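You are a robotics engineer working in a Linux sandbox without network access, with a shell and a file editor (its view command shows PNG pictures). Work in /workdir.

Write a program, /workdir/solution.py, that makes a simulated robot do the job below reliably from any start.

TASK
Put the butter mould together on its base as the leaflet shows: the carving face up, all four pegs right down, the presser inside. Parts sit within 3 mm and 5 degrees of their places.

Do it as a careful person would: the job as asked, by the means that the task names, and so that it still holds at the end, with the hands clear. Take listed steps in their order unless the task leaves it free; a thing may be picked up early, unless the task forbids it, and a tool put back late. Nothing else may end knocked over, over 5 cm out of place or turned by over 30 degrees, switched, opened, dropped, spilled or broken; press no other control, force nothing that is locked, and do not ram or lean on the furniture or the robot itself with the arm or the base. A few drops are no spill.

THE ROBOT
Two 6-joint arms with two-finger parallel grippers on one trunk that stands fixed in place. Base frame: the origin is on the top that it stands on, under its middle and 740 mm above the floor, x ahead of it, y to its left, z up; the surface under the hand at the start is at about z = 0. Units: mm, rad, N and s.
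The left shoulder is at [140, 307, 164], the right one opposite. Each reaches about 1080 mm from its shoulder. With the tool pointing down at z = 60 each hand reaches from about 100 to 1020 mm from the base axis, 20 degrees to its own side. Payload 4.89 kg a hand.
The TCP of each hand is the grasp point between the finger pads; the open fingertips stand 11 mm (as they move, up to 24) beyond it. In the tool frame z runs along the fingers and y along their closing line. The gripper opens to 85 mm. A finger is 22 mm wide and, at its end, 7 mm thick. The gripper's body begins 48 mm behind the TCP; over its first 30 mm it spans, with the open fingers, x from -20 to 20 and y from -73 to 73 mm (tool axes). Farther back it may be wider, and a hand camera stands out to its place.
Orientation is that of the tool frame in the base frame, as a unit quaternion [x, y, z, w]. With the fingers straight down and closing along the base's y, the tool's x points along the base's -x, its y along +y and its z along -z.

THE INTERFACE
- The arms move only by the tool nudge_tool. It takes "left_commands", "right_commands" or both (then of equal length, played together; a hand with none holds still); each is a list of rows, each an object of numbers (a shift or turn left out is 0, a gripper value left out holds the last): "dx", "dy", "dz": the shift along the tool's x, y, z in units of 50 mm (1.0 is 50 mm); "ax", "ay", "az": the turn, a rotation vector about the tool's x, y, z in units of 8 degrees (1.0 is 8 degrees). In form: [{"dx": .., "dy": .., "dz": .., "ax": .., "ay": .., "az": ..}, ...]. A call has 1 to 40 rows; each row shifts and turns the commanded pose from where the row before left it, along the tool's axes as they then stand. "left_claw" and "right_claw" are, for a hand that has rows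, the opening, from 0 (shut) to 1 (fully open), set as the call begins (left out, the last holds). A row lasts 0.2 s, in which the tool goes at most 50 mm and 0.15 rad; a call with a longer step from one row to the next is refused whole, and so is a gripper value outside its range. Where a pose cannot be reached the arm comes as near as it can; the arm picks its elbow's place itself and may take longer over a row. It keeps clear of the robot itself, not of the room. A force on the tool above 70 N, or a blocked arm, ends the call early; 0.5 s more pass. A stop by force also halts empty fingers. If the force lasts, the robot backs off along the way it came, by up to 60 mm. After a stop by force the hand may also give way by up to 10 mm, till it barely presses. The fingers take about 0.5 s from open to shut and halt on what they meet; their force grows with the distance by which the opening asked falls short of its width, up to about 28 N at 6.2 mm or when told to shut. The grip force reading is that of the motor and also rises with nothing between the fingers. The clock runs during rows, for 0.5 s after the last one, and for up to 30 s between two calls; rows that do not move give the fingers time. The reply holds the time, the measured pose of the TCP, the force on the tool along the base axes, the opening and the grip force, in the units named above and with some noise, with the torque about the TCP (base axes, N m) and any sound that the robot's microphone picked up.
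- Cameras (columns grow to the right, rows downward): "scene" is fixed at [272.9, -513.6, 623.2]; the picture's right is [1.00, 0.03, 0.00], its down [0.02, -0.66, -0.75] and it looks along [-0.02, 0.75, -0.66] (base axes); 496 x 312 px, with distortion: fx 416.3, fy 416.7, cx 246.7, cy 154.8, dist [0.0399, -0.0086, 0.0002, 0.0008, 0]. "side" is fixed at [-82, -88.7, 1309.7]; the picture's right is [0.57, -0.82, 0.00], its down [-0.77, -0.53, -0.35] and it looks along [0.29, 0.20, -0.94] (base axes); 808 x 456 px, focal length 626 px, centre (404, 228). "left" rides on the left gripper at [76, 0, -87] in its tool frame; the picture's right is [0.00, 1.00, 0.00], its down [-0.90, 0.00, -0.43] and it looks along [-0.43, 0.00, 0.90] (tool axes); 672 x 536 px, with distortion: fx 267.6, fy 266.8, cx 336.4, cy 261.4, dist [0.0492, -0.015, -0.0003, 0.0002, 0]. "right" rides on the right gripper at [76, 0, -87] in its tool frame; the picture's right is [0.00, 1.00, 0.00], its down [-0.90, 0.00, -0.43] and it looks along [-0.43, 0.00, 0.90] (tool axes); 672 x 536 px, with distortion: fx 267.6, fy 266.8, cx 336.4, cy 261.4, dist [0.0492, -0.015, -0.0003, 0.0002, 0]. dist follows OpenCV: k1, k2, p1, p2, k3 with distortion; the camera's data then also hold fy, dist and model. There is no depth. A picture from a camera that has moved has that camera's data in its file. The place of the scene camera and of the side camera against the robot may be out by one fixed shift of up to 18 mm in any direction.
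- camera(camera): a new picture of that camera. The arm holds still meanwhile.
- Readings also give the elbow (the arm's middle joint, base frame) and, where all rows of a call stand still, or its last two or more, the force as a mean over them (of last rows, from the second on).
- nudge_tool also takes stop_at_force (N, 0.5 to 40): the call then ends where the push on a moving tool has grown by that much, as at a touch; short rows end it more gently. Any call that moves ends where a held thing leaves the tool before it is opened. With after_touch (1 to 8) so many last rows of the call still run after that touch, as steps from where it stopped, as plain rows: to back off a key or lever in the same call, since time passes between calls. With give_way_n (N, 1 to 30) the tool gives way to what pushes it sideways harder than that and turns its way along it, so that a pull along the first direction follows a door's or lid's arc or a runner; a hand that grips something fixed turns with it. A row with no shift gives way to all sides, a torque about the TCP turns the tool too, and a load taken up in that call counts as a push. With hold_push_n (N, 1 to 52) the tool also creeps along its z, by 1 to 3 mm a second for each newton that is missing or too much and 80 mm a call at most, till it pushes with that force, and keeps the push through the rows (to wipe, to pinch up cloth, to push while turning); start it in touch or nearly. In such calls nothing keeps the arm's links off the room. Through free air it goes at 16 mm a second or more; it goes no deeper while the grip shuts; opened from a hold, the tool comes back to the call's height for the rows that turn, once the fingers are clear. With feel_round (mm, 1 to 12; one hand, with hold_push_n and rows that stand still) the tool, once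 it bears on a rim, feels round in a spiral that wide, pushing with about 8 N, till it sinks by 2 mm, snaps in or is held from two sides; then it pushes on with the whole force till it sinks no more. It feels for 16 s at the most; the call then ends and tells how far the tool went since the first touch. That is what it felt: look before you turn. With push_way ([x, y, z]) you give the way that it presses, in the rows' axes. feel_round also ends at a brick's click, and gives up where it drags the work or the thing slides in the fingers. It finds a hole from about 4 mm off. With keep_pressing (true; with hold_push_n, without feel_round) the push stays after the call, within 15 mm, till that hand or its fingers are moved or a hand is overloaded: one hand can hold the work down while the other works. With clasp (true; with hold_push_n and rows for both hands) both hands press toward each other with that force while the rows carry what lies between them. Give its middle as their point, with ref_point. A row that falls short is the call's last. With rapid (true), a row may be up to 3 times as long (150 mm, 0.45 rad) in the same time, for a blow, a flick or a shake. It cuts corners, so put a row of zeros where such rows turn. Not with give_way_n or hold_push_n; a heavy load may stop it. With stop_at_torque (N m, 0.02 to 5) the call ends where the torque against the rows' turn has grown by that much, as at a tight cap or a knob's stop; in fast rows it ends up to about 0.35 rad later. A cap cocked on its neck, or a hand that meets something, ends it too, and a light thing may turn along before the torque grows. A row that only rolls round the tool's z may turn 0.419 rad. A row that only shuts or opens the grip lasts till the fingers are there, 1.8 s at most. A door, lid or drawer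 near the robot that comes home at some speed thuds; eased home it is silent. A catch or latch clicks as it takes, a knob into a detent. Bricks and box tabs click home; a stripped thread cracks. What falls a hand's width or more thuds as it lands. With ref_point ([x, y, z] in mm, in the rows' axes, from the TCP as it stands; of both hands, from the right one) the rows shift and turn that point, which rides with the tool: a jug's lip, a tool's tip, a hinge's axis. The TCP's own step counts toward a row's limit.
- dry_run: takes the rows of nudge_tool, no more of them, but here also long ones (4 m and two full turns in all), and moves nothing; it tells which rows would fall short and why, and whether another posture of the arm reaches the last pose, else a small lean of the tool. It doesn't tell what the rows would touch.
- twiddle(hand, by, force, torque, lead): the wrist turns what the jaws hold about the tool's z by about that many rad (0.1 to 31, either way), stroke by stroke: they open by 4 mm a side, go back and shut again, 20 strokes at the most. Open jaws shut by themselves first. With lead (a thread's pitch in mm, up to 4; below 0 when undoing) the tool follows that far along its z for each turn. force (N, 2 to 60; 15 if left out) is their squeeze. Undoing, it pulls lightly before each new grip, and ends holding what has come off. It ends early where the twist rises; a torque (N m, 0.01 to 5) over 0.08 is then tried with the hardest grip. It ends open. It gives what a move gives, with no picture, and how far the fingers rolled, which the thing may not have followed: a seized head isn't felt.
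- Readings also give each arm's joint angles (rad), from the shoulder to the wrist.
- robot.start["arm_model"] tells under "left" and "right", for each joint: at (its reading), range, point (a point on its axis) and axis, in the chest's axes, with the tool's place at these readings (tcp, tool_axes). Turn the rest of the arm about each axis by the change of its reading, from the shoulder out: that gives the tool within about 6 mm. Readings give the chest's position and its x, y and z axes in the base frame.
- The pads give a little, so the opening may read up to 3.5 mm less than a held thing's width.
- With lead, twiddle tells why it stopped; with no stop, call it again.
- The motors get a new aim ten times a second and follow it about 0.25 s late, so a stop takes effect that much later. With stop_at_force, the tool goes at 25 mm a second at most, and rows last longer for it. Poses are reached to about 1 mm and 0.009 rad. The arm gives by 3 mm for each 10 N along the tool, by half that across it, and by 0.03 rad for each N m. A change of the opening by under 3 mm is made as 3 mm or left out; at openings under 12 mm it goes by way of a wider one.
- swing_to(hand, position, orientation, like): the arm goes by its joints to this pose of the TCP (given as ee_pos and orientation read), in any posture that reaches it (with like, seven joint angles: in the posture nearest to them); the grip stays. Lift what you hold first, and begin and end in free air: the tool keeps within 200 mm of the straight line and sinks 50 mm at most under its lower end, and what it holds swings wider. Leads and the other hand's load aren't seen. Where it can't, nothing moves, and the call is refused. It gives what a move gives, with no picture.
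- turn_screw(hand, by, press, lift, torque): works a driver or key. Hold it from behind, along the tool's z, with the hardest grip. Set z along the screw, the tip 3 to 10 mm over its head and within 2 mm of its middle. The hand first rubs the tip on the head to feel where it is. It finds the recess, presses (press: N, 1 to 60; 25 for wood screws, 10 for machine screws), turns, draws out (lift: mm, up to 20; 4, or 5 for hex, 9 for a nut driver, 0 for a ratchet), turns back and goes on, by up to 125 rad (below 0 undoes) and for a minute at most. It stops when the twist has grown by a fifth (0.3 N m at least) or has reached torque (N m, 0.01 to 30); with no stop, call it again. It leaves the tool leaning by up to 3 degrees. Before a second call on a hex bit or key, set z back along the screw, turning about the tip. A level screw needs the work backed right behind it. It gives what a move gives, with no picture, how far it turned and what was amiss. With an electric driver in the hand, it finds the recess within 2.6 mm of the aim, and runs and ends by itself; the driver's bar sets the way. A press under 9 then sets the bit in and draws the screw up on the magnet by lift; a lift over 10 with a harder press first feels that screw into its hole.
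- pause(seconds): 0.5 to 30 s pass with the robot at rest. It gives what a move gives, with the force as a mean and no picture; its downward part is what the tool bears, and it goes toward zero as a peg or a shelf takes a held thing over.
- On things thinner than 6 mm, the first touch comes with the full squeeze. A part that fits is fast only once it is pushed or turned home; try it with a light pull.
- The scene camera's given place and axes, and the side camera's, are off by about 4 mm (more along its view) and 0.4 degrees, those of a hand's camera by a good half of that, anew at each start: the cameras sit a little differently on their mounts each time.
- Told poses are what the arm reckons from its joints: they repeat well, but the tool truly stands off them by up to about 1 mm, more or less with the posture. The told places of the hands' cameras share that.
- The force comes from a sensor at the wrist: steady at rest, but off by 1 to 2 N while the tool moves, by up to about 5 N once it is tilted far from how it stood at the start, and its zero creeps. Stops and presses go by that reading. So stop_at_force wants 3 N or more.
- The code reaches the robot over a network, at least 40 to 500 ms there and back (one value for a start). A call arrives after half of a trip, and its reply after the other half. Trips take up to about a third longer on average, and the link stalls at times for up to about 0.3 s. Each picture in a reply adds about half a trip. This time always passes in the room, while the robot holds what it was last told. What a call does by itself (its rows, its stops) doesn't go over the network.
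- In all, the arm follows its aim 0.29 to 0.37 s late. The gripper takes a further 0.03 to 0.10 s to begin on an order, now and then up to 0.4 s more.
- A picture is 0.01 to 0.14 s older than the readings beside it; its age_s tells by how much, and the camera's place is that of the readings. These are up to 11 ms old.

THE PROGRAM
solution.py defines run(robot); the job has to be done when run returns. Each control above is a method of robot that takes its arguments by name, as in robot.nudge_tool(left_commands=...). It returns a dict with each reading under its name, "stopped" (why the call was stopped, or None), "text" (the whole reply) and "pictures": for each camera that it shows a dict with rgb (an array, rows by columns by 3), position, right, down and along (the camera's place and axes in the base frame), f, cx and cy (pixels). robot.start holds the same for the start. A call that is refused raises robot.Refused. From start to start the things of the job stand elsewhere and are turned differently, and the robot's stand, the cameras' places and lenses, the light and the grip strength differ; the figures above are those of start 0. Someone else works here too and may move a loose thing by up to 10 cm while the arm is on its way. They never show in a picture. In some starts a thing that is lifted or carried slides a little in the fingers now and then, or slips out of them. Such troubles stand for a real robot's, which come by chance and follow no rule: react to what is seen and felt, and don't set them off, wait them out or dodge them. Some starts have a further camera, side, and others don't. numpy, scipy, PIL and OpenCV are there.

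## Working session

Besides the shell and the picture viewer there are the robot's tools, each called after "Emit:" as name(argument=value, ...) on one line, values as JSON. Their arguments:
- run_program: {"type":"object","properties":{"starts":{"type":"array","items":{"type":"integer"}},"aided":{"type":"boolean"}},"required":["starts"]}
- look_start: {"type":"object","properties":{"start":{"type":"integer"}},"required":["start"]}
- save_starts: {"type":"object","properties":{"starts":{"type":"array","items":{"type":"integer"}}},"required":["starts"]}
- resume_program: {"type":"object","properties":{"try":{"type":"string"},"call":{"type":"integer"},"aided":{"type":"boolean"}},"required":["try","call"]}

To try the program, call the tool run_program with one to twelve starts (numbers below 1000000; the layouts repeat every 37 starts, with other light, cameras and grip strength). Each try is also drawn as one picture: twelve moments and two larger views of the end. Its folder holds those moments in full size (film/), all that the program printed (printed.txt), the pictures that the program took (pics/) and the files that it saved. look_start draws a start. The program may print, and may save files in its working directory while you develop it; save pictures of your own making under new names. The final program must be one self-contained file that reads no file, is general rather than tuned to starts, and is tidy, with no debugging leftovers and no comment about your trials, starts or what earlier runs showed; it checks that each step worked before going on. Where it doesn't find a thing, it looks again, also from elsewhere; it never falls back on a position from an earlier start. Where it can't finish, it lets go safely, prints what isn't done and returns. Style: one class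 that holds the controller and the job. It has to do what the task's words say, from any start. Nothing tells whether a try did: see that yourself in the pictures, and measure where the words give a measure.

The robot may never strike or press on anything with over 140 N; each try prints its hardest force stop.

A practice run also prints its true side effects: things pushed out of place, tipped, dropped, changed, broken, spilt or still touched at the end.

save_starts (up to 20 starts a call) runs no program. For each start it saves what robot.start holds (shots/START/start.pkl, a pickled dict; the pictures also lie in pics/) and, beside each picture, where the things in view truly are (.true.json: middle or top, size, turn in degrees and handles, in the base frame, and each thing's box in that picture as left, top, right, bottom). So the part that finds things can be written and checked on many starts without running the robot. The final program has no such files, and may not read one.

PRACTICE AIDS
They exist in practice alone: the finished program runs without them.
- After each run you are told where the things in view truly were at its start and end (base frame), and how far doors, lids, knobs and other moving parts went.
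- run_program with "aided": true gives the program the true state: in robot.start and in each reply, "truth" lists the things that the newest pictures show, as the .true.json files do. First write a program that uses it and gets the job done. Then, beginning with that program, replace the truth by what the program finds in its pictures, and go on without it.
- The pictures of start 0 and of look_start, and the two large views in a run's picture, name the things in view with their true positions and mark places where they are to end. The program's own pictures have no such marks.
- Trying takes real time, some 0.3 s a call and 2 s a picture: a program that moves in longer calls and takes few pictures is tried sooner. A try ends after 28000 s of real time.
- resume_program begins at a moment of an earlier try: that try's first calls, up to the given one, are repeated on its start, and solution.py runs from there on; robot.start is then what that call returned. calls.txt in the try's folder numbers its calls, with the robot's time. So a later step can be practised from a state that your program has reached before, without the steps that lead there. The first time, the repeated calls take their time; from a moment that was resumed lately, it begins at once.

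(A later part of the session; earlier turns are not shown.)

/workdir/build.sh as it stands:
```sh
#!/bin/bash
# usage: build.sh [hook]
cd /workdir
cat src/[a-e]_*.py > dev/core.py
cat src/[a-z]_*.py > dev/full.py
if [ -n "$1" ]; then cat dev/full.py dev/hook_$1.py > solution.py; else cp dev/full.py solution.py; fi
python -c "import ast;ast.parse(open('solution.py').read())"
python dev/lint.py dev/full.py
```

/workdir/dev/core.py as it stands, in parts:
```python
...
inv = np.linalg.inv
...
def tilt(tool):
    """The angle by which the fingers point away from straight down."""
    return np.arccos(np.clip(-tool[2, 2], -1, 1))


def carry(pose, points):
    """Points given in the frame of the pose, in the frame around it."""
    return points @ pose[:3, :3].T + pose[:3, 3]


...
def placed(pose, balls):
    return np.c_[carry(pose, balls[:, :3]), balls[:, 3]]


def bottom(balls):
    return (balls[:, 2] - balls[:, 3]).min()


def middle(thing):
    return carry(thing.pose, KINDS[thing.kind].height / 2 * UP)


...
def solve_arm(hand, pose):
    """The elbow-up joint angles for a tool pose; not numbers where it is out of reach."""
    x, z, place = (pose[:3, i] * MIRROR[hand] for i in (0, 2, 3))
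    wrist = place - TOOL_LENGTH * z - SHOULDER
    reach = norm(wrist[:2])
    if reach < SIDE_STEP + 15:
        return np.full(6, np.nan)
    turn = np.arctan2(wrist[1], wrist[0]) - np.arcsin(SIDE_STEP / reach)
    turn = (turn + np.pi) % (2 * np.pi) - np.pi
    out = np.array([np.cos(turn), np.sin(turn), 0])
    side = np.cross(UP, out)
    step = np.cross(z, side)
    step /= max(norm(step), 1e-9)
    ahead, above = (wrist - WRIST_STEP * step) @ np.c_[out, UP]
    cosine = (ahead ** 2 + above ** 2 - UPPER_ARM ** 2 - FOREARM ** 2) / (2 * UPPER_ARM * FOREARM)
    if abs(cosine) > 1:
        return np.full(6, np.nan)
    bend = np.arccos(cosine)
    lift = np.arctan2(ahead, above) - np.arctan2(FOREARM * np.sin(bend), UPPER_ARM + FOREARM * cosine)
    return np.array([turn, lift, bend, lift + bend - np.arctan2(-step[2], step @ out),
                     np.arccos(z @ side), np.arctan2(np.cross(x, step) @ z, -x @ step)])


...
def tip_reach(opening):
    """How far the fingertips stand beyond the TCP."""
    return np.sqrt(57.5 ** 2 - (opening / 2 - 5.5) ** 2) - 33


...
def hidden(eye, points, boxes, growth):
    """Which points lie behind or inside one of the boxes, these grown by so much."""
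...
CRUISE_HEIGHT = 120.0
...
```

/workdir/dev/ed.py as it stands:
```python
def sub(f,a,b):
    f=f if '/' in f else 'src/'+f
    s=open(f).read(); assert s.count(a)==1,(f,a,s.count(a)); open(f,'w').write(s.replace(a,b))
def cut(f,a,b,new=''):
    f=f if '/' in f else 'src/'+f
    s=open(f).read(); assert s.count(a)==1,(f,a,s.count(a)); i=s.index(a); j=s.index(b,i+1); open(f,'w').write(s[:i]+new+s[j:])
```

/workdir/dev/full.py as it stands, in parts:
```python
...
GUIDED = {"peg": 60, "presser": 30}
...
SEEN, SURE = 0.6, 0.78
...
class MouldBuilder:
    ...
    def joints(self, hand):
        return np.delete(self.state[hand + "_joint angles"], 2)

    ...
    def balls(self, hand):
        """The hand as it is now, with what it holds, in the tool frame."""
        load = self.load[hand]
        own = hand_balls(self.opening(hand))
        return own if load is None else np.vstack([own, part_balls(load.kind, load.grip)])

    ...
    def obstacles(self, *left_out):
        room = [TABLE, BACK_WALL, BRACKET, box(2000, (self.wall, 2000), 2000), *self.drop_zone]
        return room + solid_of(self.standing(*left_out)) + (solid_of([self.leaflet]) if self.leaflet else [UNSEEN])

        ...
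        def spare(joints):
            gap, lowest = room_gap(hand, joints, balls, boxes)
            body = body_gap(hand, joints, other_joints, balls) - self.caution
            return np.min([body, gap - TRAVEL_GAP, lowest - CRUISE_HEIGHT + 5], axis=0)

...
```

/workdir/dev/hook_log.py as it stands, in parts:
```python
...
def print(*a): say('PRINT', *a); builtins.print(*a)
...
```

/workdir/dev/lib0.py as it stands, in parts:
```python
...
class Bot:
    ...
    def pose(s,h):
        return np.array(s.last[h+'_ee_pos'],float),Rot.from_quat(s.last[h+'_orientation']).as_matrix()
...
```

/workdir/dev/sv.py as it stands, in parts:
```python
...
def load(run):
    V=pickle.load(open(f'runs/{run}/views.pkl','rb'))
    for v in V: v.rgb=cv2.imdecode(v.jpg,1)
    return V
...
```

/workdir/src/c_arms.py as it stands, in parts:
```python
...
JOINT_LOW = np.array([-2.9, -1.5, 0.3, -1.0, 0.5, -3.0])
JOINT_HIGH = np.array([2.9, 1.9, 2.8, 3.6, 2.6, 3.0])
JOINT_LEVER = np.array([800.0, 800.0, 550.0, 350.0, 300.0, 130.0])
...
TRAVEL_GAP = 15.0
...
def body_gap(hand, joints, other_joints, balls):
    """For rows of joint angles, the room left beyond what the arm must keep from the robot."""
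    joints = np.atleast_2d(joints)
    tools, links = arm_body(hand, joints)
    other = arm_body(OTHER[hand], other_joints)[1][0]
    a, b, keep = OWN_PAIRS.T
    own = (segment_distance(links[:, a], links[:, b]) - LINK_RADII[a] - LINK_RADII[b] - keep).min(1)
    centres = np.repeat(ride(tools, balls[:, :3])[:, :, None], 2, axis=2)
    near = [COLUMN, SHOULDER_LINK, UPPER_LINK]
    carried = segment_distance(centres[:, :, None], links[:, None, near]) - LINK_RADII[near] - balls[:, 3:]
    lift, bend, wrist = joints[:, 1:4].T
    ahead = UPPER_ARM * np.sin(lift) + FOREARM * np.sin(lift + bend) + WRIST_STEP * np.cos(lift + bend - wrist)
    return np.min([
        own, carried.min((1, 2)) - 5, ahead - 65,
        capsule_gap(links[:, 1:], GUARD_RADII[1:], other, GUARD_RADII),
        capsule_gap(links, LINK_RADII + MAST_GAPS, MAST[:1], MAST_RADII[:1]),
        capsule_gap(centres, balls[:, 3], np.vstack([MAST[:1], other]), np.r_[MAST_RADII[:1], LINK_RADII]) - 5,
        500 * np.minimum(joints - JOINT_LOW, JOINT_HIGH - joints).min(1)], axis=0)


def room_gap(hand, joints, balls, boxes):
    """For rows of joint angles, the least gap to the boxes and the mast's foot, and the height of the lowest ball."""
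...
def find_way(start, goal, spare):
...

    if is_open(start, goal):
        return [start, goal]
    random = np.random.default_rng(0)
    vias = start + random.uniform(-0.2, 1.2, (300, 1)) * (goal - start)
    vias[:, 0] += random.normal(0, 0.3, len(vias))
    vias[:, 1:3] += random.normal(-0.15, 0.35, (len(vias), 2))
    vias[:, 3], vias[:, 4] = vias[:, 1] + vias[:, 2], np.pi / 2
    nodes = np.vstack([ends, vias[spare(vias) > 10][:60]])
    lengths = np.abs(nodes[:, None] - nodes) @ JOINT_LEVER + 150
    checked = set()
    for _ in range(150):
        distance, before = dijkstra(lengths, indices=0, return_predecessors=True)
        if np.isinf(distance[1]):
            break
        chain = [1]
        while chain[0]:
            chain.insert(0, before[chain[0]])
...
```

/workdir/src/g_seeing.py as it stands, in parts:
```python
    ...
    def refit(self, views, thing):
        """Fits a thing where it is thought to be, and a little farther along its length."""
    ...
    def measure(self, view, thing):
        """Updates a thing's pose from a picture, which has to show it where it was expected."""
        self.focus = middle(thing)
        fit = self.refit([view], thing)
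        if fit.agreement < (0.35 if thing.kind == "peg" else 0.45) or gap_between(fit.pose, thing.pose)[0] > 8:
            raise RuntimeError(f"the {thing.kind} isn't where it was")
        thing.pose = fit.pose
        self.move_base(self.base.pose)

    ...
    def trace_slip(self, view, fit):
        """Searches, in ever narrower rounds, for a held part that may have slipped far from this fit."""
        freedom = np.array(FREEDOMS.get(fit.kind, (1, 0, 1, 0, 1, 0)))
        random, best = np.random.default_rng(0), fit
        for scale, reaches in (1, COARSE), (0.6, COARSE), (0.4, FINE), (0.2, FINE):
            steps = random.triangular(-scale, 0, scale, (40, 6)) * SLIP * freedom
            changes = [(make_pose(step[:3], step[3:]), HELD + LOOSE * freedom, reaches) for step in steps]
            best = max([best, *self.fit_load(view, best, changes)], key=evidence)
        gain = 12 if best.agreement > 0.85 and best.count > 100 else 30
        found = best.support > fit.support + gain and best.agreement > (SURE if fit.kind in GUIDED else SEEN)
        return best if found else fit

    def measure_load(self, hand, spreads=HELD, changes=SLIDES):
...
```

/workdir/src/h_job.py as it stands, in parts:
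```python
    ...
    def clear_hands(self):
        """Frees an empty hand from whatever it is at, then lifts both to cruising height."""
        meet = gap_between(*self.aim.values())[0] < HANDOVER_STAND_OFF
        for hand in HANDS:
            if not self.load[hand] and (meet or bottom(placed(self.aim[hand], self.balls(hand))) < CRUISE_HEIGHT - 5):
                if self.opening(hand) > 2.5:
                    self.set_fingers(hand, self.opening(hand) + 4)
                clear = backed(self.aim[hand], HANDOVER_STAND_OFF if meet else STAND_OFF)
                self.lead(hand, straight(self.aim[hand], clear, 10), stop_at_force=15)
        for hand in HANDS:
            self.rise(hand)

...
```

```bash
cd /workdir && python - <<'E'
import sys; sys.path[:0]=['dev']
from ed import *
sub('src/g_seeing.py','''        """Updates a thing's pose from a picture, which has to show it where it was expected."""
        self.focus = middle(thing)
        fit = self.refit([view], thing)
''','''        """Updates a thing's pose from a picture, which has to show it where it was expected, unless it is hidden."""
        self.focus = middle(thing)
        fit = self.refit([view], thing)
        if fit.count < 15:
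            return
''')
sub('src/g_seeing.py','''        found = best.support > fit.support + gain and best.agreement > (SURE if fit.kind in GUIDED else SEEN)
        return best if found else fit
''','''        needed = SURE if fit.kind in GUIDED else np.clip(fit.agreement + 0.25, SEEN, SURE)
        return best if best.support > fit.support + gain and best.agreement > needed else fit
''')
sub('src/c_arms.py','''        500 * np.minimum(joints - JOINT_LOW, JOINT_HIGH - joints).min(1)], axis=0)''',
'''        np.maximum(-5, 500 * np.minimum(joints - JOINT_LOW, JOINT_HIGH - joints).min(1))], axis=0)''')
sub('src/c_arms.py','''    nodes = np.vstack([ends, vias[spare(vias) > 10][:60]])
''','''    escapes = ends[slack < 0, None] + np.vstack([np.diag(length / JOINT_LEVER) for length in (-280, -120, 120, 280)])
    vias = np.vstack([*escapes, vias])
    nodes = np.vstack([ends, vias[spare(vias) > 10][:60 + 15 * len(escapes)]])
''')
sub('src/h_job.py','''            if not self.load[hand] and (meet or bottom(placed(self.aim[hand], self.balls(hand))) < CRUISE_HEIGHT - 5):
''','''            gap = room_gap(hand, self.joints(hand), self.balls(hand), self.obstacles())[0]
            if not self.load[hand] and (meet or gap < TRAVEL_GAP):
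''')
E
./build.sh log; python dev/t59.py | grep "True\|False"; bash dev/taps.sh 043_start144;  bash dev/taps.sh 043_start146; awk '/^TAKE.*plate/{c++} c>=1' runs/043_start144/log.txt | grep -v "^TRAVEL\|refit" | head -90 | cut -c1-170
```

```text
[True, True, True, True, True, True, True, True]
[False, False, False, False, False, False, False, False]
[False, False, False, False, False, False, False, False]
043_start144: SURVEY | pla [ the plate has turned in the fingers] HAND_OVER [ the fingers missed the plate] ROUND HAND_OVER [ the fingers missed the plate] ROUND HAND_OVER [ the fingers missed the plate] ROUND LAY_DOWN [ the plate had to be put down] ROUND | pla 0.5 | end [ the end board slipped out of the left hand] ROUND | end 0.1 | end HAND_OVER 0.4 | sid 0.2 | sid 0.5 | peg -0.2 | peg 0.3 | peg -0.1 | peg 0.4 | pre 36.8 -0.4 ROUND [ The mould is put together.]
043_start146: SURVEY | pla [ the plate has turned in the fingers] HAND_OVER [ the left arm finds no way] ROUND HAND_OVER SET_DOWN | pla 0.3 | end 0.0 | end 0.4 | sid [ the side board slipped out of the left hand] ROUND | end 0.4 | sid HAND_OVER -0.0 | sid 0.1 | peg 0.7 | peg 0.8 | peg -0.0 | peg -0.0 | pre 37.7 3.1 ROUND [ The mould is put together.]
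TAKE right plate w59 c15.5 tilt15
  #31 t107.8 l rows11  pos [169.2 285.4 696.4] F [ 0.  -0.1 -0.1] w 85.1 g 0 
  #32 t112.5 r rows19  pos [223.6 420.3 144.4] F [ 0.6 -0.1  0.4] w 85.1 g 0 
  #33 t114.3 r rows4 {'right_c': 0.81} pos [223.6 420.3 144.4] F [ 0.7 -0.1  0.2] w 69.2 g 0 
  #34 look v12
    fit v12 plate a0.87 n166 at [194.42 415.16  -0.12] step [-0.79  0.23 -0.67 -0.01  0.02  0.38]
  #35 t116.8 r rows7  pos [222.8 420.7  61.7] F [0.2 0.5 0.7] w 69.2 g 0 
  #36 look v13
    fit v13 plate a0.84 n156 at [193.99 415.28  -0.45] step [-0.4   0.2  -0.34 -0.01  0.09 -0.15]
  #37 t118.6 r rows3  pos [220.7 420.5  55.7] F [ 0.9 -0.1  0.2] w 69.2 g 0 
  #38 t122.0 r rows13 {'stop_at': 5.0} pos [212.7 419.2  26.9] F [0.6 0.2 0.4] w 69.2 g 0 
  #39 t123.8 r rows4 {'right_c': 0.0} pos [212.9 419.1  27.3] F [ 0.6 -0.1  0.2] w 58.8 g 45 
  #40 look v14
    fit v14 plate a0.73 n144 at [193.66 415.24  -0.17] step [-0.28 -0.08  0.25  0.05  0.19  0.07]
  #41 t127.6 r rows13  pos [213.6 419.3 147.4] F [ 0.3  0.3 -0.5] w 58.8 g 44 
PUT right
  #42 t130.9 r rows12  pos [400.8 187.8 146.7] F [ 0.   0.2 -0.5] w 58.8 g 44 
  #43 look v15
    fit v15 plate a0.11 n165 at [384.36 198.45 119.4 ] step [-0.03 -0.07  0.21 -0.03  0.03 -0.05]
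    RIVAL plate a0.11->0.17 n163 [ 0.04  0.05  1.06  0.02 -0.06  0.06]
    TRACE plate a0.17->0.93 n93 [  7.24  -0.07  -4.5   -0.3  -35.9    0.  ]
    fit v15 base a0.83 n485 at [383.4  197.66   0.34] step [-0.05 -0.26 -0.23 -0.07 -0.08  0.02]
    fit v15 base a0.83 n484 at [383.38 197.68   0.33] step [ 0.02 -0.01 -0.01 -0.06 -0.04 -0.01]
    SIGHT plate h 129.7 [  7.53   1.35  97.6   -0.31 -35.83   0.04]
PRINT the plate has turned in the fingers
RELAYS plate
HAND_OVER right w59 c3.0 tilt15
  #44 t148.5 l rows4 {'left_cl': 0.88} pos [169.2 285.4 696.4] F [ 0.2 -0.1  0.1] w 75.3 g 0 
  #45 t153.8 r rows21  pos [ 302.7 -260.6  177.2] F [ 1.2 -0.2 -0.2] w 58.8 g 44 
  #46 t162.4 l rows38  pos [ 194.9 -200.4  285.3] F [ 0.1 -1.4  0.8] w 75.3 g 0 
  #47 look v16
    fit v16 plate a0.89 n93 at [ 284.24 -250.17  151.84] step [ 0.   -0.02  0.15 -0.02  0.11 -0.03]
  #48 t165.2 l rows8  pos [ 249.3 -229.   193.9] F [ 0.2 -1.1  0. ] w 75.3 g 0 
  #49 t168.4 l rows12 {'stop_at': 5.0} pos [ 262.5 -237.6  169.4] F [-0.2 -0.9  0.7] w 75.3 g 0 
  #50 t170.4 l rows4 {'left_cl': 0.0} pos [ 262.5 -237.6  169.2] F [-0.2 -0.9  0.5] w 0.0 g 36 
PRINT the fingers missed the plate
REVIEW
  #51 t176.8 l rows14 {'stop_at': 15} pos [ 196.5 -199.4  286.9] F [ 0.8 -1.   0.1] w 0.0 g 36 
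ROUND [ 281.88 -251.08  151.42]
  #52 t186.0 l rows40  pos [263.6 419.3 687.9] F [-0.2  0.   0.5] w 0.0 g 36 
  #53 t188.0 l rows6  pos [235.6 405.5 694.4] F [ 0.3 -0.3  0.3] w 0.0 g 36 
  #54 t194.2 r rows27  pos [ 189.9 -134.8  210.6] F [ 0.   0.2 -0.6] w 58.8 g 44 
  #55 look v17
    fit v17 plate a0.87 n93 at [ 192.5  -131.8   177.75] step [-0.01 -0.02 -0.06 -0.08 -0.   -0.01]
  #56 t201.5 r rows30  pos [ 373.  -368.6  210. ] F [-0.5  0.6 -0.5] w 58.8 g 44 
  #57 look v18
    fit v18 plate a0.91 n93 at [ 370.34 -371.46  177.14] step [ 0.02 -0.02 -0.03 -0.06 -0.09 -0.01]
  #58 t205.3 r rows13  pos [ 428.6 -230.5  210.2] F [-0.3  0.  -0.7] w 58.8 g 44 
  #59 look v19
    fit v19 plate a0.92 n93 at [ 429.79 -234.07  177.33] step [ 0.02  0.   -0.   -0.03  0.02  0.01]
  #60 t209.2 r rows13  pos [ 337.3 -114.1  210.3] F [-0.1 -0.1 -0.7] w 58.8 g 44 
  #61 look v20
    fit v20 plate a0.23 n60 at [ 341.16 -114.79  177.63] step [ 0.12 -0.    0.13 -0.04 -0.35 -0.  ]
    RIVAL plate a0.23->0.85 n93 [-1.69  0.02 -1.6   0.11 -0.18  0.01]
STOCK views [17, 18, 19, 20]
   took 1 s missing [] undone ['plate', 'end board', 'side board', 'peg', 'presser'] wall 893.0
RELAYS plate
HAND_OVER right w59 c3.0 tilt15
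  #62 t226.0 l rows4 {'left_cl': 0.88} pos [235.6 405.5 694.4] F [ 0.1 -0.1  0. ] w 74.8 g 0 
  #63 t232.9 r rows29  pos [ 329.9 -273.   177.7] F [-1.1 -0.2 -0.2] w 58.8 g 44 
  #64 t239.6 l rows29  pos [ 330.3 -152.1  288.3] F [1.7 0.  0. ] w 74.8 g 0 
  #65 look v21
    fit v21 plate a0.81 n93 at [ 329.72 -250.89  150.31] step [ 0.04  0.   -0.08  0.02 -0.25 -0.  ]
  #66 t242.4 l rows8  pos [ 329.6 -210.5  194. ] F [ 1.7 -0.1  0.3] w 74.8 g 0 
  #67 t245.7 l rows12 {'stop_at': 5.0} pos [ 330.  -225.2  168.9] F [1.7 0.4 0. ] w 74.8 g 0 
  #68 t247.9 l rows4 {'left_cl': 0.0} pos [ 330.1 -225.2  168.7] F [1.8 0.1 0.7] w 0.0 g 36 
PRINT the fingers missed the plate
REVIEW
  #69 t254.3 l rows14 {'stop_at': 15} pos [ 330.2 -147.7  285.3] F [ 1.7 -0.1  0.1] w 0.0 g 37 
ROUND [ 330.   -252.17  151.42]
  #70 t261.2 l rows29  pos [230.  403.9 698.5] F [-0.3  0.  -0.1] w 0.0 g 36 
  #71 t267.2 r rows26  pos [ 320.4 -104.4  210. ] F [-0.3 -0.2 -0.9] w 58.8 g 44 
  #72 look v22
    fit v22 plate a0.29 n74 at [ 324.   -103.63  175.01] step [ 0.02  0.01  0.01  0.05 -0.09  0.01]
    RIVAL plate a0.29->0.70 n95 [-2.55  0.03 -2.05  0.08  0.   -0.01]
    TRACE plate a0.70->0.70 n95 [-0.  0.  0. -0. -0.  0.]
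  #73 t273.0 r rows14  pos [ 196.9 -186.9  210.2] F [ 0.   0.1 -0.9] w 58.8 g 45 
  #74 look v23
    fit v23 plate a0.65 n95 at [ 198.1  -183.69  171.83] step [-0.02  0.01 -0.14  0.02 -0.1   0.  ]
    TRACE plate a0.65->0.65 n95 [-0.  0.  0. -0.  0. -0.]
  #75 t284.1 r rows40  pos [ 339.5 -394.   209.6] F [ 0.2  0.5 -0.6] w 58.8 g 44 
  #76 t285.7 r rows4  pos [ 340.4 -399.9  209.5] F [-0.2  0.4 -0.7] w 58.8 g 44 
  #77 look v24
    fit v24 plate a0.62 n96 at [ 337.18 -400.67  171.19] step [ 0.14 -0.   -0.08 -0.01 -0.43 -0.01]
    TRACE plate a0.62->0.95 n95 [-4.17  0.05  0.01  0.06 -0.22  0.04]
  #78 t291.4 r rows13  pos [ 463.2 -317.2  209.8] F [-0.4 -0.2 -0.7] w 58.8 g 44 
  #79 look v25
    fit v25 plate a0.91 n95 at [ 461.32 -322.71  168.19] step [ 0.    0.   -0.    0.01  0.09  0.  ]
  #80 t295.2 r rows13  pos [ 453.1 -169.5  210.5] F [-0.3 -0.3 -0.3] w 58.8 g 44 
  #81 look v26
```

```bash
cd /workdir && python - <<'E'
import sys; sys.path[:0]=['dev']
from ed import *
sub('src/c_arms.py',''',
        np.maximum(-5, 500 * np.minimum(joints - JOINT_LOW, JOINT_HIGH - joints).min(1))], axis=0)''','''], axis=0)''')
sub('src/c_arms.py','''    return np.array([turn, lift, bend, lift + bend - np.arctan2(-step[2], step @ out),
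                     np.arccos(z @ side), np.arctan2(np.cross(x, step) @ z, -x @ step)])
''','''    joints = np.array([turn, lift, bend, lift + bend - np.arctan2(-step[2], step @ out),
                       np.arccos(z @ side), np.arctan2(np.cross(x, step) @ z, -x @ step)])
    return joints if np.all((JOINT_LOW < joints) & (joints < JOINT_HIGH)) else np.full(6, np.nan)
''')
sub('src/c_arms.py','''    escapes = ends[slack < 0, None] + np.vstack([np.diag(length / JOINT_LEVER) for length in (-280, -120, 120, 280)])
    vias = np.vstack([*escapes, vias])
    nodes = np.vstack([ends, vias[spare(vias) > 10][:60 + 15 * len(escapes)]])
''','''    escapes = ends[slack < 0, None] + random.normal(0, 45, (25, 6)) / JOINT_LEVER
    vias = np.clip(np.vstack([*escapes, vias]), JOINT_LOW, JOINT_HIGH)
    nodes = np.vstack([ends, vias[spare(vias) > 10][:60 + 10 * len(escapes)]])
''')
E
./build.sh log; python dev/t59.py | grep "True\|False"; python - <<'E'
import sys; sys.path[:0]=['.','dev']
from core import *
import pickle
np.set_printoptions(suppress=True,precision=1)
V=pickle.load(open('runs/043_start144/views.pkl','rb'))
for n in (14,15,16,17,21):
    v=V[n]; print(n,[(t['centre'],t['yaw'],t['tilt']) for t in v.truth if t['name']=='carved plate'], [(middle(f[1]),np.degrees(np.arccos(f[1].pose[2,2])).round()) for f in v.fits if f[1].kind=='plate'])
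E
python dev/sv.py 043_start144 14 15 16 21 -z 170,100,510,440,2
```

```text
[True, True, True, True, True, True, True, True]
[False, False, False, False, False, False, False, False]
[True, True, True, True, True, True, True, True]
14 [([195.0, 415.0, 7.0], -169.0, 0)] [(array([193.7, 415.3,   6.8]), np.float64(0.0))]
15 [([394.0, 192.0, 110.0], 147.0, 51)] [(array([384.4, 198.4, 126.4]), np.float64(0.0))]
16 [([286.0, -251.0, 145.0], 150.0, 33)] [(array([ 282.4, -249.1,  158.5]), np.float64(18.0))]
17 [([189.0, -136.0, 173.0], 47.0, 66)] [(array([ 196.3, -127.9,  182.2]), np.float64(51.0))]
21 [([330.0, -253.0, 141.0], 90.0, 36)] [(array([ 329.7, -248.6,  156.9]), np.float64(19.0))]
```

View /workdir/a.jpg

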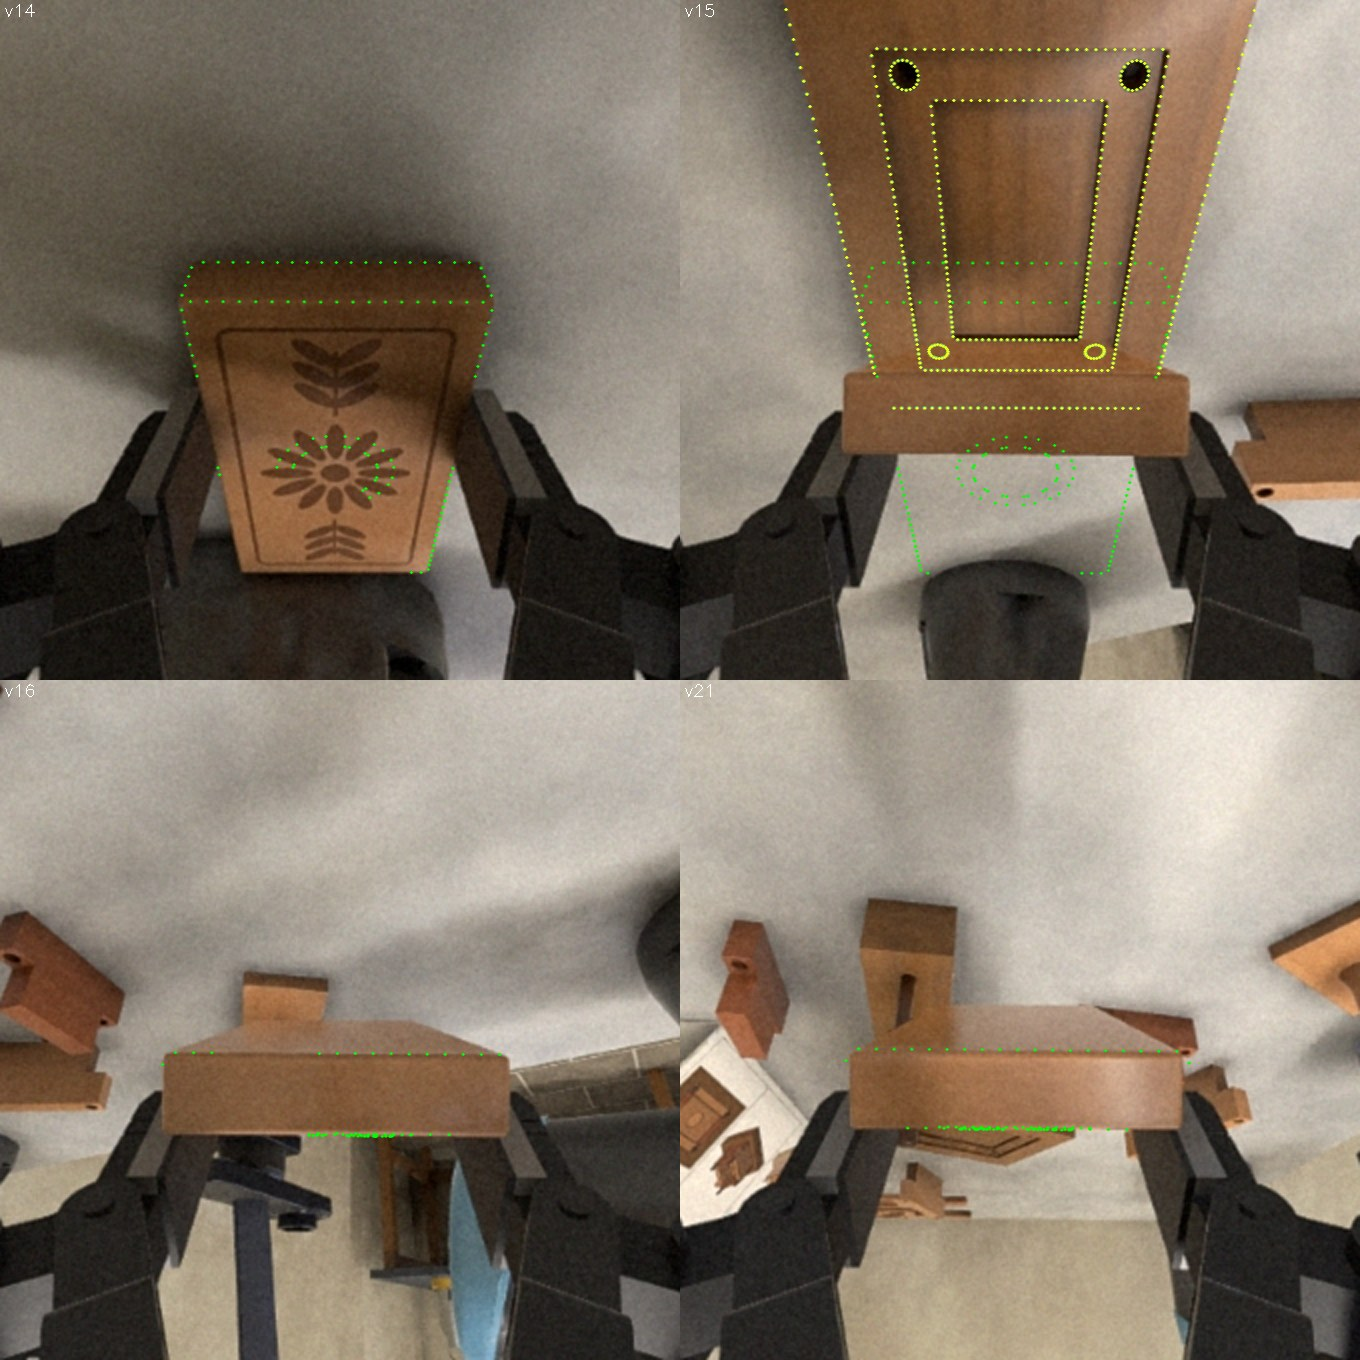

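```bash
cd /workdir && cat > dev/t60.py <<'E'
import sys,glob; sys.path[:0]=['.','dev']
from core import *
import pickle
np.set_printoptions(suppress=True,precision=1)
rows=[]
for d in sorted(glob.glob('runs/03[5-9]*')+glob.glob('runs/04[0-3]*')):
    try: V=pickle.load(open(d+'/views.pkl','rb'))
    except Exception: continue
    prev=None
    for a,b in zip(V,V[1:]):
        if a.load and a.load.kind=='plate' and not (prev and prev.load and prev.load.kind=='plate'):
            g=inv(a.load.grip); 
            t=[t['tilt'] for t in b.truth if t['name']=='carved plate']
            if a.opening>50:
                tip=carry(g,np.array([[9,0,tip_reach(59)],[-9,0,tip_reach(59)]],float))
                low=tip[tip[:,2].argmin()]
                rows.append((round(np.degrees(tilt(g))),tip[:,[0,2]].round().ravel().tolist(),d[5:],t,bool(b.load)))
        prev=a
for r in sorted(rows,key=str): 
    if r[0]>0 or abs(r[1][0]+r[1][2])>6 or (r[3] and r[3][0]>3): print(r)
print(len(rows))
E
python dev/t60.py
```

```text
(0, [-21.0, 6.0, -39.0, 6.0], '041_start135', [3], True)
(0, [-21.0, 6.0, -39.0, 6.0], '041_start136', [0], True)
(0, [20.0, 6.0, 38.0, 6.0], '039_start111', [0], True)
(0, [21.0, 9.0, 39.0, 9.0], '041_start133', [0], True)
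(0, [22.0, 5.0, 40.0, 5.0], '043_start148', [0], True)
(0, [24.0, 5.0, 6.0, 5.0], '039_start107', [52], True)
(0, [24.0, 6.0, 6.0, 6.0], '038_start107', [54], True)
(0, [39.0, 6.0, 21.0, 6.0], '038_start109', [34], True)
(0, [39.0, 6.0, 21.0, 6.0], '039_start109', [32], True)
(0, [39.0, 7.0, 21.0, 6.0], '043_start146', [36], True)
(15, [-20.0, 12.0, -37.0, 7.0], '039_start113', [0], False)
(15, [-20.0, 12.0, -37.0, 7.0], '043_start131', [42], True)
(15, [-20.0, 12.0, -38.0, 7.0], '040_start113', [12], True)
(15, [-21.0, 11.0, -38.0, 7.0], '043_start140', [0], True)
(15, [20.0, 11.0, 38.0, 7.0], '043_start147', [0], True)
(15, [21.0, 10.0, 38.0, 6.0], '038_start110', [0], True)
(15, [23.0, 7.0, 6.0, 12.0], '043_start144', [51], True)
(30, [23.0, 16.0, 38.0, 7.0], '043_start138', [0], True)
62
```

```bash
cd /workdir && cat src/e_search.py src/a_geometry.py
```

```text
# ---------------------------------------------------------------------------------------------
# Finding things: the space that is wood from all sides is matched against each kind's shape

CELL = 3.0
MAP_X, MAP_Y = np.arange(-110, 720, CELL), np.arange(-680, 680, CELL)
NEAREST_WALL = 595.0
LAYERS = (4.0, 20.0, 48.0, 72.0)


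def plane(xs, ys):
    return np.stack(np.broadcast_arrays(xs[:, None], ys[None], 0.0), -1)


def on_sheet(places):
    """Places on the leaflet (to the right, upward) in the leaflet's frame."""
    return carry(LEAFLET_LEAN, np.insert(np.array(places, float), 1, 0, axis=1))


def find_leaflet(views):
    """The leaflet, by its two rows of brown drawings with white paper between them."""
    drawings = np.array([(-143, 194), (-42, 192), (55, 185), (155, 190), (-150, 52), (-50, 55), (52, 70), (150, 69)])
    inked = (drawings[:, None] + grid((-24, 0, 24), (-8, 8))).reshape(-1, 2)
    white = np.vstack([grid((-205, -100, 0, 100, 205), (55, 70, 185, 200)), grid(drawings[:4, 0], (15, 135, 150, 240))])
    points = on_sheet(np.vstack([inked, white]))
    weights = np.r_[np.full(len(inked), 1 / len(inked)), np.full(len(white), -1 / len(white))]
    tries = grid(np.arange(400, 660, 15), np.arange(-400, 401, 15), np.radians((-96, -90, -84)))
    for _ in range(2):
        cos, sin = np.cos(tries[:, 2:]), np.sin(tries[:, 2:])
        x, y, z = points.T
        spots = np.stack([tries[:, :1] + cos * x - sin * y, tries[:, 1:2] + sin * x + cos * y, z + 0 * cos], -1)
        scores = mean_wood(views, spots) @ weights
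        best = tries[np.argsort(scores)[-max(1, np.sum(scores > scores.max() - 0.02)):]].mean(0)
        tries = best + grid(np.arange(-21, 22, 3), np.arange(-21, 22, 3), np.radians(np.arange(-6, 7, 1.5)))
    return Record(kind="leaflet", pose=flat_pose(best[0], best[1], 0, best[2]), agreement=scores.max())


def off_sheet(view, leaflet):
    """An image that is 1 where neither the robot nor the leaflet's drawings are."""
    free = view.free.copy()
    blank(view, free, carry(leaflet.pose, on_sheet(grid(np.linspace(-210, 210, 5), (0, 100, 200, 297)))))
    return free


def mean_wood(views, points, leaflet=None):
    """How wooden a two-dimensional array of points looks in the pictures that show them."""
    wood, sight = 0, 0
    for view in views:
        pixels = pixels_of(view, points)
        free = sample(view.free if leaflet is None else off_sheet(view, leaflet), pixels)
        wood, sight = wood + free * sample(view.wood, pixels), sight + free
    return wood / np.maximum(sight, 1)


def wood_map(views, leaflet):
    """For each layer above the table, how surely each cell is wood as seen from all sides."""
    wood = np.array([mean_wood(views, plane(MAP_X, MAP_Y) + height * UP, leaflet) ** 3 for height in LAYERS])
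    erase(wood, [leaflet])
    return wood


def erase(wood, things, margin=3):
    cells = plane(MAP_X, MAP_Y)
    for thing in things:
        near = norm(cells[..., :2] - thing.pose[:2, 3], axis=-1) < 300
        for layer, height in zip(wood, LAYERS):
            layer[near] *= box_distance(cells[near] + height * UP, solid_of([thing])) > margin


def stencil(boxes):
    """Weights over the map's layers: positive inside the boxes, negative in a band round their foot."""
    reach = int(max(norm(pose[:2, 3]) + norm(half) for pose, half in boxes) / CELL) + 4
    axis = CELL * np.arange(-reach, reach + 1)
    distance = np.array([box_distance(plane(axis, axis) + height * UP, boxes) for height in LAYERS])
    inside = distance < 0
    weights = inside / np.maximum(inside.sum((1, 2), keepdims=True), 1) / inside.any((1, 2)).sum()
    band = (distance[0] > 2) & (distance[0] < 10)
    weights[0] -= band / band.sum()
    return weights.astype(np.float32)


def likely_poses(wood, kind, stance, count):
    """The best matching poses of a kind that rests in this stance, with their scores."""
    best, yaws = np.full(wood.shape[1:], -1.0), np.zeros(wood.shape[1:])
    for yaw in np.radians(np.arange(0, 180 if abs(stance[2, 2]) > 0.99 else 360, 5)):
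        weights = stencil(solid_of([Record(kind=kind, pose=flat_pose(0, 0, 0, yaw) @ stance)]))
        score = sum(cv2.filter2D(layer, -1, weight, borderType=cv2.BORDER_CONSTANT)
                    for layer, weight in zip(wood, weights) if weight.any())
        yaws[score > best] = yaw
        best = np.maximum(best, score)
    found = []
    for _ in range(count):
        i, j = np.unravel_index(best.argmax(), best.shape)
        found.append((best[i, j], flat_pose(MAP_X[i], MAP_Y[j], 0, yaws[i, j]) @ stance))
        best[max(i - 12, 0):i + 13, max(j - 12, 0):j + 13] = -1
    return found


def find_wall(views):
    """The wall that stands just behind the table's left edge, a long straight step in colour."""
    ys = np.arange(NEAREST_WALL - 95, 950, 2.0)
    steps, sight = 0, 0
    for view in views:
        pixels = pixels_of(view, plane(np.arange(50, 500, 15.0), ys))
        colour, free = np.log(sample(view.image, pixels) + 6), sample(view.free, pixels) > 0.99
        free = free[:, 8:] & free[:, :-8]
        steps, sight = steps + (colour[:, 8:] - colour[:, :-8]) * free[..., None], sight + free
    scores = np.percentile(norm(steps, axis=2) / np.maximum(sight, 1), 35, axis=0)
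    edge = ys[4:][np.argmax(scores > max(0.05, 0.7 * scores.max()))]
    return max(NEAREST_WALL, edge + 75)


# ---------------------------------------------------------------------------------------------
# Finding a part that lies anyhow on other things: its edges are matched to unexplained ones in space

VOXEL = 4.0
SPACE = np.mgrid[-172:173:VOXEL, -172:173:VOXEL, 0:121:VOXEL].transpose(1, 2, 3, 0)


def straight_edges(view):
    """The end points of the picture's straight edges, in brightness and in colour."""
    red, green, _ = np.log(cv2.GaussianBlur(view.image, (0, 0), 0.8) + 20).transpose(2, 0, 1)
    found = [cv2.createLineSegmentDetector().detect(np.clip(image, 0, 255).astype(np.uint8))[0]
             for image in (120 * (green - np.median(green)) + 128, 350 * (red - green))]
    ends = np.vstack([np.zeros((1, 1, 4)) if lines is None else lines for lines in found]).reshape(-1, 2, 2)
    return ends[norm(ends[:, 1] - ends[:, 0], axis=1) > 10]


def edge_planes(view, points, known, leaflet):
    """How closely each point is seen on an edge that no known thing explains, and the normal
    of the plane through that edge and the eye."""
    ends, labels = straight_edges(view), np.zeros_like(view.free)
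    for index, (a, b) in enumerate(ends.round().astype(int).tolist()):
        cv2.line(labels, a, b, index + 1)
    labels *= off_sheet(view, leaflet)
    for thing in known:
        boxes = solid_of([other for other in known if other is not thing])
        for pixel in visible_edges(view, thing.kind, thing.pose, boxes)[1]:
            cv2.circle(labels, pixel.round().astype(int).tolist(), 3, 0, -1)
    distance, nearest = distance_transform_edt(labels == 0, return_indices=True)
    seen = carry(inv(view.camera), points)
    column, row = np.clip(project(view, seen).round().astype(int), 0, np.array(labels.shape[::-1]) - 1).T
    along = np.vstack([(1, 0), ends[:, 1] - ends[:, 0]])[labels[tuple(nearest[:, row, column])].astype(int)]
    closeness = np.exp(-(distance[row, column] * seen[:, 2] / view.focal[0] / VOXEL) ** 2)
    return closeness, unit(np.cross(seen, np.c_[along, 0 * row])) @ view.camera[:3, :3].T


def edge_field(views, points, known, leaflet):
    """For each point, the direction of the edge that runs through it; the longer, the more pictures agree."""
    closeness, normals = map(np.array, zip(*(edge_planes(view, points, known, leaflet) for view in views)))
    likely = np.flatnonzero(closeness.sum(0) > 1.5)
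    likely = likely[box_distance(points[likely], solid_of(known)) > 1]
    closeness, normals, field = closeness[:, likely], normals[:, likely], np.full_like(points, 1e-6)
    for a, b in itertools.combinations(normals, 2):
        along = unit(np.cross(a, b))
        votes = np.clip((closeness * np.exp(-((normals * along).sum(2) / 0.12) ** 2)).sum(0) - 1.5, 0, 1.5)
        better = votes > norm(field[likely], axis=1)
        field[likely[better]] = (votes[:, None] * along)[better]
    return field


def darkness(views, points):
    """From 0 to 1, how much darker than their surroundings an array of points looks."""
    total = 1e-3
    for view in views:
        light = np.log(view.image[..., 0] + 10)
        dark = np.clip(cv2.GaussianBlur(light, (0, 0), 8) - cv2.GaussianBlur(light, (0, 0), 1.5), 0, 0.3)
        total += sample(dark, pixels_of(view, points))
    return total / total.max()


def tumbled_poses(views, kind, place, known, leaflet, trials=100000):
    """The poses near a place in which a part's edges match best. Each trial lays a point of the
    part's edges on one of the field and spins the part round that edge; the best are then improved."""
    points = SPACE.reshape(-1, 3) + place * [1, 1, 0]
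    field, random = edge_field(views, points, known, leaflet), np.random.default_rng(0)
    model, count, variants = KINDS[kind].edges[::4], 24, [np.eye(4)]
    if kind == "peg":
        # A peg shows as a dark line, with its head at either end.
        model, count = line((0, 0, 0), KINDS[kind].height * UP), 6
        variants = [end @ flat_pose(0, 0, slide) for end in (np.eye(4), upended(kind)) for slide in range(-20, 21, 10)]
        field *= darkness(views, points.reshape(len(SPACE), -1, 3)).reshape(-1, 1) ** 2

    def frames(along):
        across = unit(np.cross(along, random.normal(size=along.shape)))
        return np.stack([along, across, np.cross(along, across)], 2)

    def score(poses):
        total = 0
        for edge in model:
            cells = ((poses[:, :3] @ np.r_[edge[:3], 1] - points[0]) / VOXEL).round().astype(int)
            vectors = field[np.ravel_multi_index(cells.T, SPACE.shape[:3], mode="clip")]
            match = ((poses[:, :3, :3] @ edge[3:]) * unit(vectors)).sum(1) ** 4
            total += match * norm(vectors, axis=1) - (cells[:, 2] < -1)
        return total

    picks = random.choice(len(field), trials, p=(field ** 2).sum(1) / (field ** 2).sum())
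    own = model[random.integers(len(model), size=trials)]
    poses = np.tile(np.eye(4), (trials, 1, 1))
    poses[:, :3, :3] = frames(unit(field[picks]) * random.choice(SIGNS, (trials, 1))) @ inv(frames(own[:, 3:]))
    poses[:, :3, 3] = points[picks] - np.einsum("nij,nj->ni", poses[:, :3, :3], own[:, :3])
    poses = poses[np.argsort(score(poses))[-2000:]]
    scores = score(poses)
    for _ in range(40):
        moved = poses @ make_pose(random.normal(0, 2, 3), random.normal(0, 0.06, 3))
        gains = score(moved) - scores
        poses[gains > 0], scores = moved[gains > 0], scores + np.maximum(gains, 0)
    found, corners = [], ride(poses, model[[0, len(model) // 3, -1], :3])
    for _ in range(count):
        found += [poses[scores.argmax()] @ variant for variant in variants]
        scores[norm(corners - corners[scores.argmax()], axis=2).max(1) < 12] = -np.inf
    return found
"""Puts the butter mould together on its base: plate, end boards, side boards, pegs, presser.

Lengths are in mm and angles in rad. Poses are 4 x 4 matrices in the robot's base frame unless
said otherwise. A part's own frame has x along its length, z up and its origin under its middle.
"""
import functools
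import itertools
from types import SimpleNamespace as Record

import cv2
import numpy as np
from scipy.ndimage import distance_transform_edt, gaussian_filter1d
from scipy.sparse.csgraph import dijkstra
from scipy.spatial.transform import Rotation

inv = np.linalg.inv
norm = np.linalg.norm
UP = np.array([0.0, 0.0, 1.0])
SIGNS = (1, -1)


# ---------------------------------------------------------------------------------------------
# Poses

def make_pose(position=(0, 0, 0), turn=(0, 0, 0)):
    """The pose with this position and this rotation vector."""
    pose = np.eye(4)
    pose[:3, :3] = Rotation.from_rotvec(turn).as_matrix()
    pose[:3, 3] = position
    return pose


def flat_pose(x, y, z=0.0, yaw=0.0):
    return make_pose((x, y, z), (0, 0, yaw))


def tool_down(x, y, z, yaw=0.0, pitch=0.0):
    """A tool pose with the fingers down; the hand's camera looks a little toward yaw."""
    return flat_pose(x, y, z, yaw) @ make_pose(turn=(0, np.pi + pitch, 0))


def raised(pose, height):
    return flat_pose(0, 0, height) @ pose


def backed(tool, distance):
    return tool @ flat_pose(0, 0, -distance)


def tilt(tool):
    """The angle by which the fingers point away from straight down."""
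    return np.arccos(np.clip(-tool[2, 2], -1, 1))


def carry(pose, points):
    """Points given in the frame of the pose, in the frame around it."""
    return points @ pose[:3, :3].T + pose[:3, 3]


def turn_of(pose):
    return Rotation.from_matrix(pose[:3, :3]).as_rotvec()


def gap_between(a, b):
    """The distance and the angle between two poses."""
    return norm(a[:3, 3] - b[:3, 3]), norm(turn_of(inv(a) @ b))


def blend(a, b, share):
    """The pose that lies this share of the way from a to b."""
    pose = a @ make_pose(turn=share * turn_of(inv(a) @ b))
    pose[:3, 3] = a[:3, 3] + share * (b[:3, 3] - a[:3, 3])
    return pose


def straight(a, b, step):
    """Poses on the straight way from a to b, at most a step apart, without a itself."""
    length, angle = gap_between(a, b)
    count = max(1, int(np.ceil(max(length, 350 * angle) / step)))
    return [blend(a, b, (i + 1) / count) for i in range(count)]


def unit(vectors):
    return (vectors + 1e-12) / norm(vectors + 1e-12, axis=-1, keepdims=True)


def grid(*axes):
    return np.array(list(itertools.product(*axes)), float)
```

```bash
cd /workdir && grep -h -A12 "^TAKE.*plate" runs/043_start146/log.txt runs/043_start131/log.txt runs/040_start113/log.txt | grep "TAKE\|fit.*plate" | head -12; cat > solution.py <<'E'
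import numpy as np
def run(robot):
    a = np.radians(15)
    for i in range(8):
        o = robot.nudge_tool(right_commands=[dict(dx=np.sin(a) * 0.3 * -1, dz=-np.cos(a) * 0.3)])
        c = robot.camera(camera='right')
        print(np.round(o['right_ee_pos']), o['right_ft_force'], [(t['centre'], t['tilt']) for t in c['truth'] if t['name'] == 'carved plate'])
E
```

```text
TAKE right plate w59 c19.0 tilt0
    fit v12 plate a0.96 n185 at [152.66 313.09  -0.2 ] step [-0.78  0.38 -0.83 -0.   -0.04 -0.09]
    fit v13 plate a0.91 n185 at [152.27 313.17   0.03] step [-0.38  0.12  0.23 -0.    0.07  0.34]
TAKE right plate w59 c0.0 tilt0
    fit v25 plate a0.91 n177 at [181.11 299.55   0.13] step [ 0.76 -1.07 -0.12  0.   -0.03 -0.21]
    fit v26 plate a0.85 n183 at [181.08 299.22   0.37] step [-0.23  0.25  0.25 -0.02 -0.02 -0.04]
TAKE right plate w59 c13.5 tilt15
    fit v12 plate a0.91 n158 at [200.64 444.89  -1.17] step [ 0.17  0.54 -0.88  0.    0.01 -0.07]
    fit v13 plate a0.94 n158 at [200.45 444.84  -0.56] step [0.17 0.11 0.6  0.01 0.01 0.14]
TAKE right plate w59 c13.5 tilt15
    fit v12 plate a0.88 n158 at [ 92.92 286.8   -0.32] step [-0.56  0.21  0.18  0.   -0.01  0.07]
    fit v13 plate a0.89 n158 at [ 92.88 286.92  -0.17] step [ 0.06 -0.1   0.15  0.   -0.   -0.09]
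```

Emit:
resume_program(try="043_start144", call=40, aided=true)

```text
start 144: the program ran to its end; ended at 135 s after 16 calls; force stops 0; side effects: bm print is still touched; picture: runs/047_start144/film.png
truly, at the start (base frame, mm): mould base middle [383.0, 198.0, 13.0], turned 147.0 degrees; carved plate middle [195.0, 416.0, 7.0], turned -169.0 degrees; end board middle [238.0, -28.0, 28.0], turned 167.0 degrees; side board middle [461.0, 443.0, 28.0], turned -77.0 degrees; end board middle [496.0, -92.0, 28.0], turned 80.0 degrees; side board middle [172.0, 108.0, 28.0], turned 60.0 degrees; corner peg middle [411.0, 18.0, 49.0], turned -98.0 degrees; corner peg middle [404.0, -31.0, 49.0], turned -98.0 degrees; corner peg middle [398.0, -81.0, 49.0], turned -98.0 degrees; corner peg middle [391.0, -130.0, 49.0], turned -98.0 degrees; butter presser middle [112.0, -105.0, 42.0], turned -38.0 degrees; leaflet middle [656.0, 188.0, 133.0], turned -92.0 degrees; buttermilk basin middle [650.0, -310.0, 43.0], turned -90.0 degrees; peg block middle [401.0, -56.0, 18.0], turned -98.0 degrees; butter paddle middle [530.0, 624.0, 7.0], turned 93.0 degrees
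truly, at the end (base frame, mm): mould base middle [383.0, 198.0, 13.0], turned 147.0 degrees; carved plate middle [205.0, 418.0, 111.0], turned -168.0 degrees; end board middle [238.0, -28.0, 28.0], turned 167.0 degrees; side board middle [461.0, 443.0, 28.0], turned -77.0 degrees; end board middle [496.0, -92.0, 28.0], turned 80.0 degrees; side board middle [172.0, 108.0, 28.0], turned 60.0 degrees; corner peg middle [411.0, 18.0, 49.0], turned -98.0 degrees; corner peg middle [404.0, -31.0, 49.0], turned -98.0 degrees; corner peg middle [398.0, -81.0, 49.0], turned -98.0 degrees; corner peg middle [391.0, -130.0, 49.0], turned -98.0 degrees; butter presser middle [112.0, -105.0, 42.0], turned -38.0 degrees; butter paddle middle [530.0, 624.0, 7.0], turned 93.0 degrees
[213. 419.  42.] [0.3, 0.0, -0.6] [([195.0, 416.0, 22.0], 0)]
[213. 419.  55.] [0.8, 1.3, -6.4] [([196.0, 416.0, 32.0], 7)]
[212. 419.  71.] [0.1, -0.1, -4.9] [([198.0, 416.0, 42.0], 23)]
[213. 419.  86.] [0.7, 0.2, -3.4] [([201.0, 417.0, 54.0], 36)]
[213. 420. 102.] [1.4, 0.1, -3.0] [([204.0, 417.0, 66.0], 45)]
[213. 420. 117.] [0.3, 0.0, -0.8] [([205.0, 417.0, 81.0], 49)]
[213. 419. 132.] [0.2, -0.2, -0.8] [([205.0, 417.0, 96.0], 49)]
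[213. 420. 147.] [0.5, 0.0, -0.5] [([205.0, 418.0, 111.0], 49)]
```

```bash
cd /workdir && ls runs/047_start144/pics runs/047_start144/film | head -40; python - <<'E'
import cv2,glob,numpy as np
f=sorted(glob.glob('runs/047_start144/pics/*right.png'))
ims=[cv2.imread(x)[200:536,136:536] for x in f[-8:]][:6]
ims=[np.clip((im/255.)**0.6*255,0,255).astype(np.uint8) for im in ims]
cv2.imwrite('a.jpg',np.vstack([np.hstack(ims[:3]),np.hstack(ims[3:6])]))
E
```

```text
runs/047_start144/film:
00_0s.png
01_5s.png
02_23s.png
03_30s.png
04_39s.png
05_55s.png
06_63s.png
07_80s.png
08_108s.png
09_114s.png
10_129s.png
11_135s.png

runs/047_start144/pics:
054_right.json
054_right.png
056_right.json
056_right.png
058_right.json
058_right.png
060_right.json
060_right.png
063_right.json
063_right.png
065_right.json
065_right.png
067_right.json
067_right.png
069_right.json
069_right.png
071_right.json
071_right.png
```

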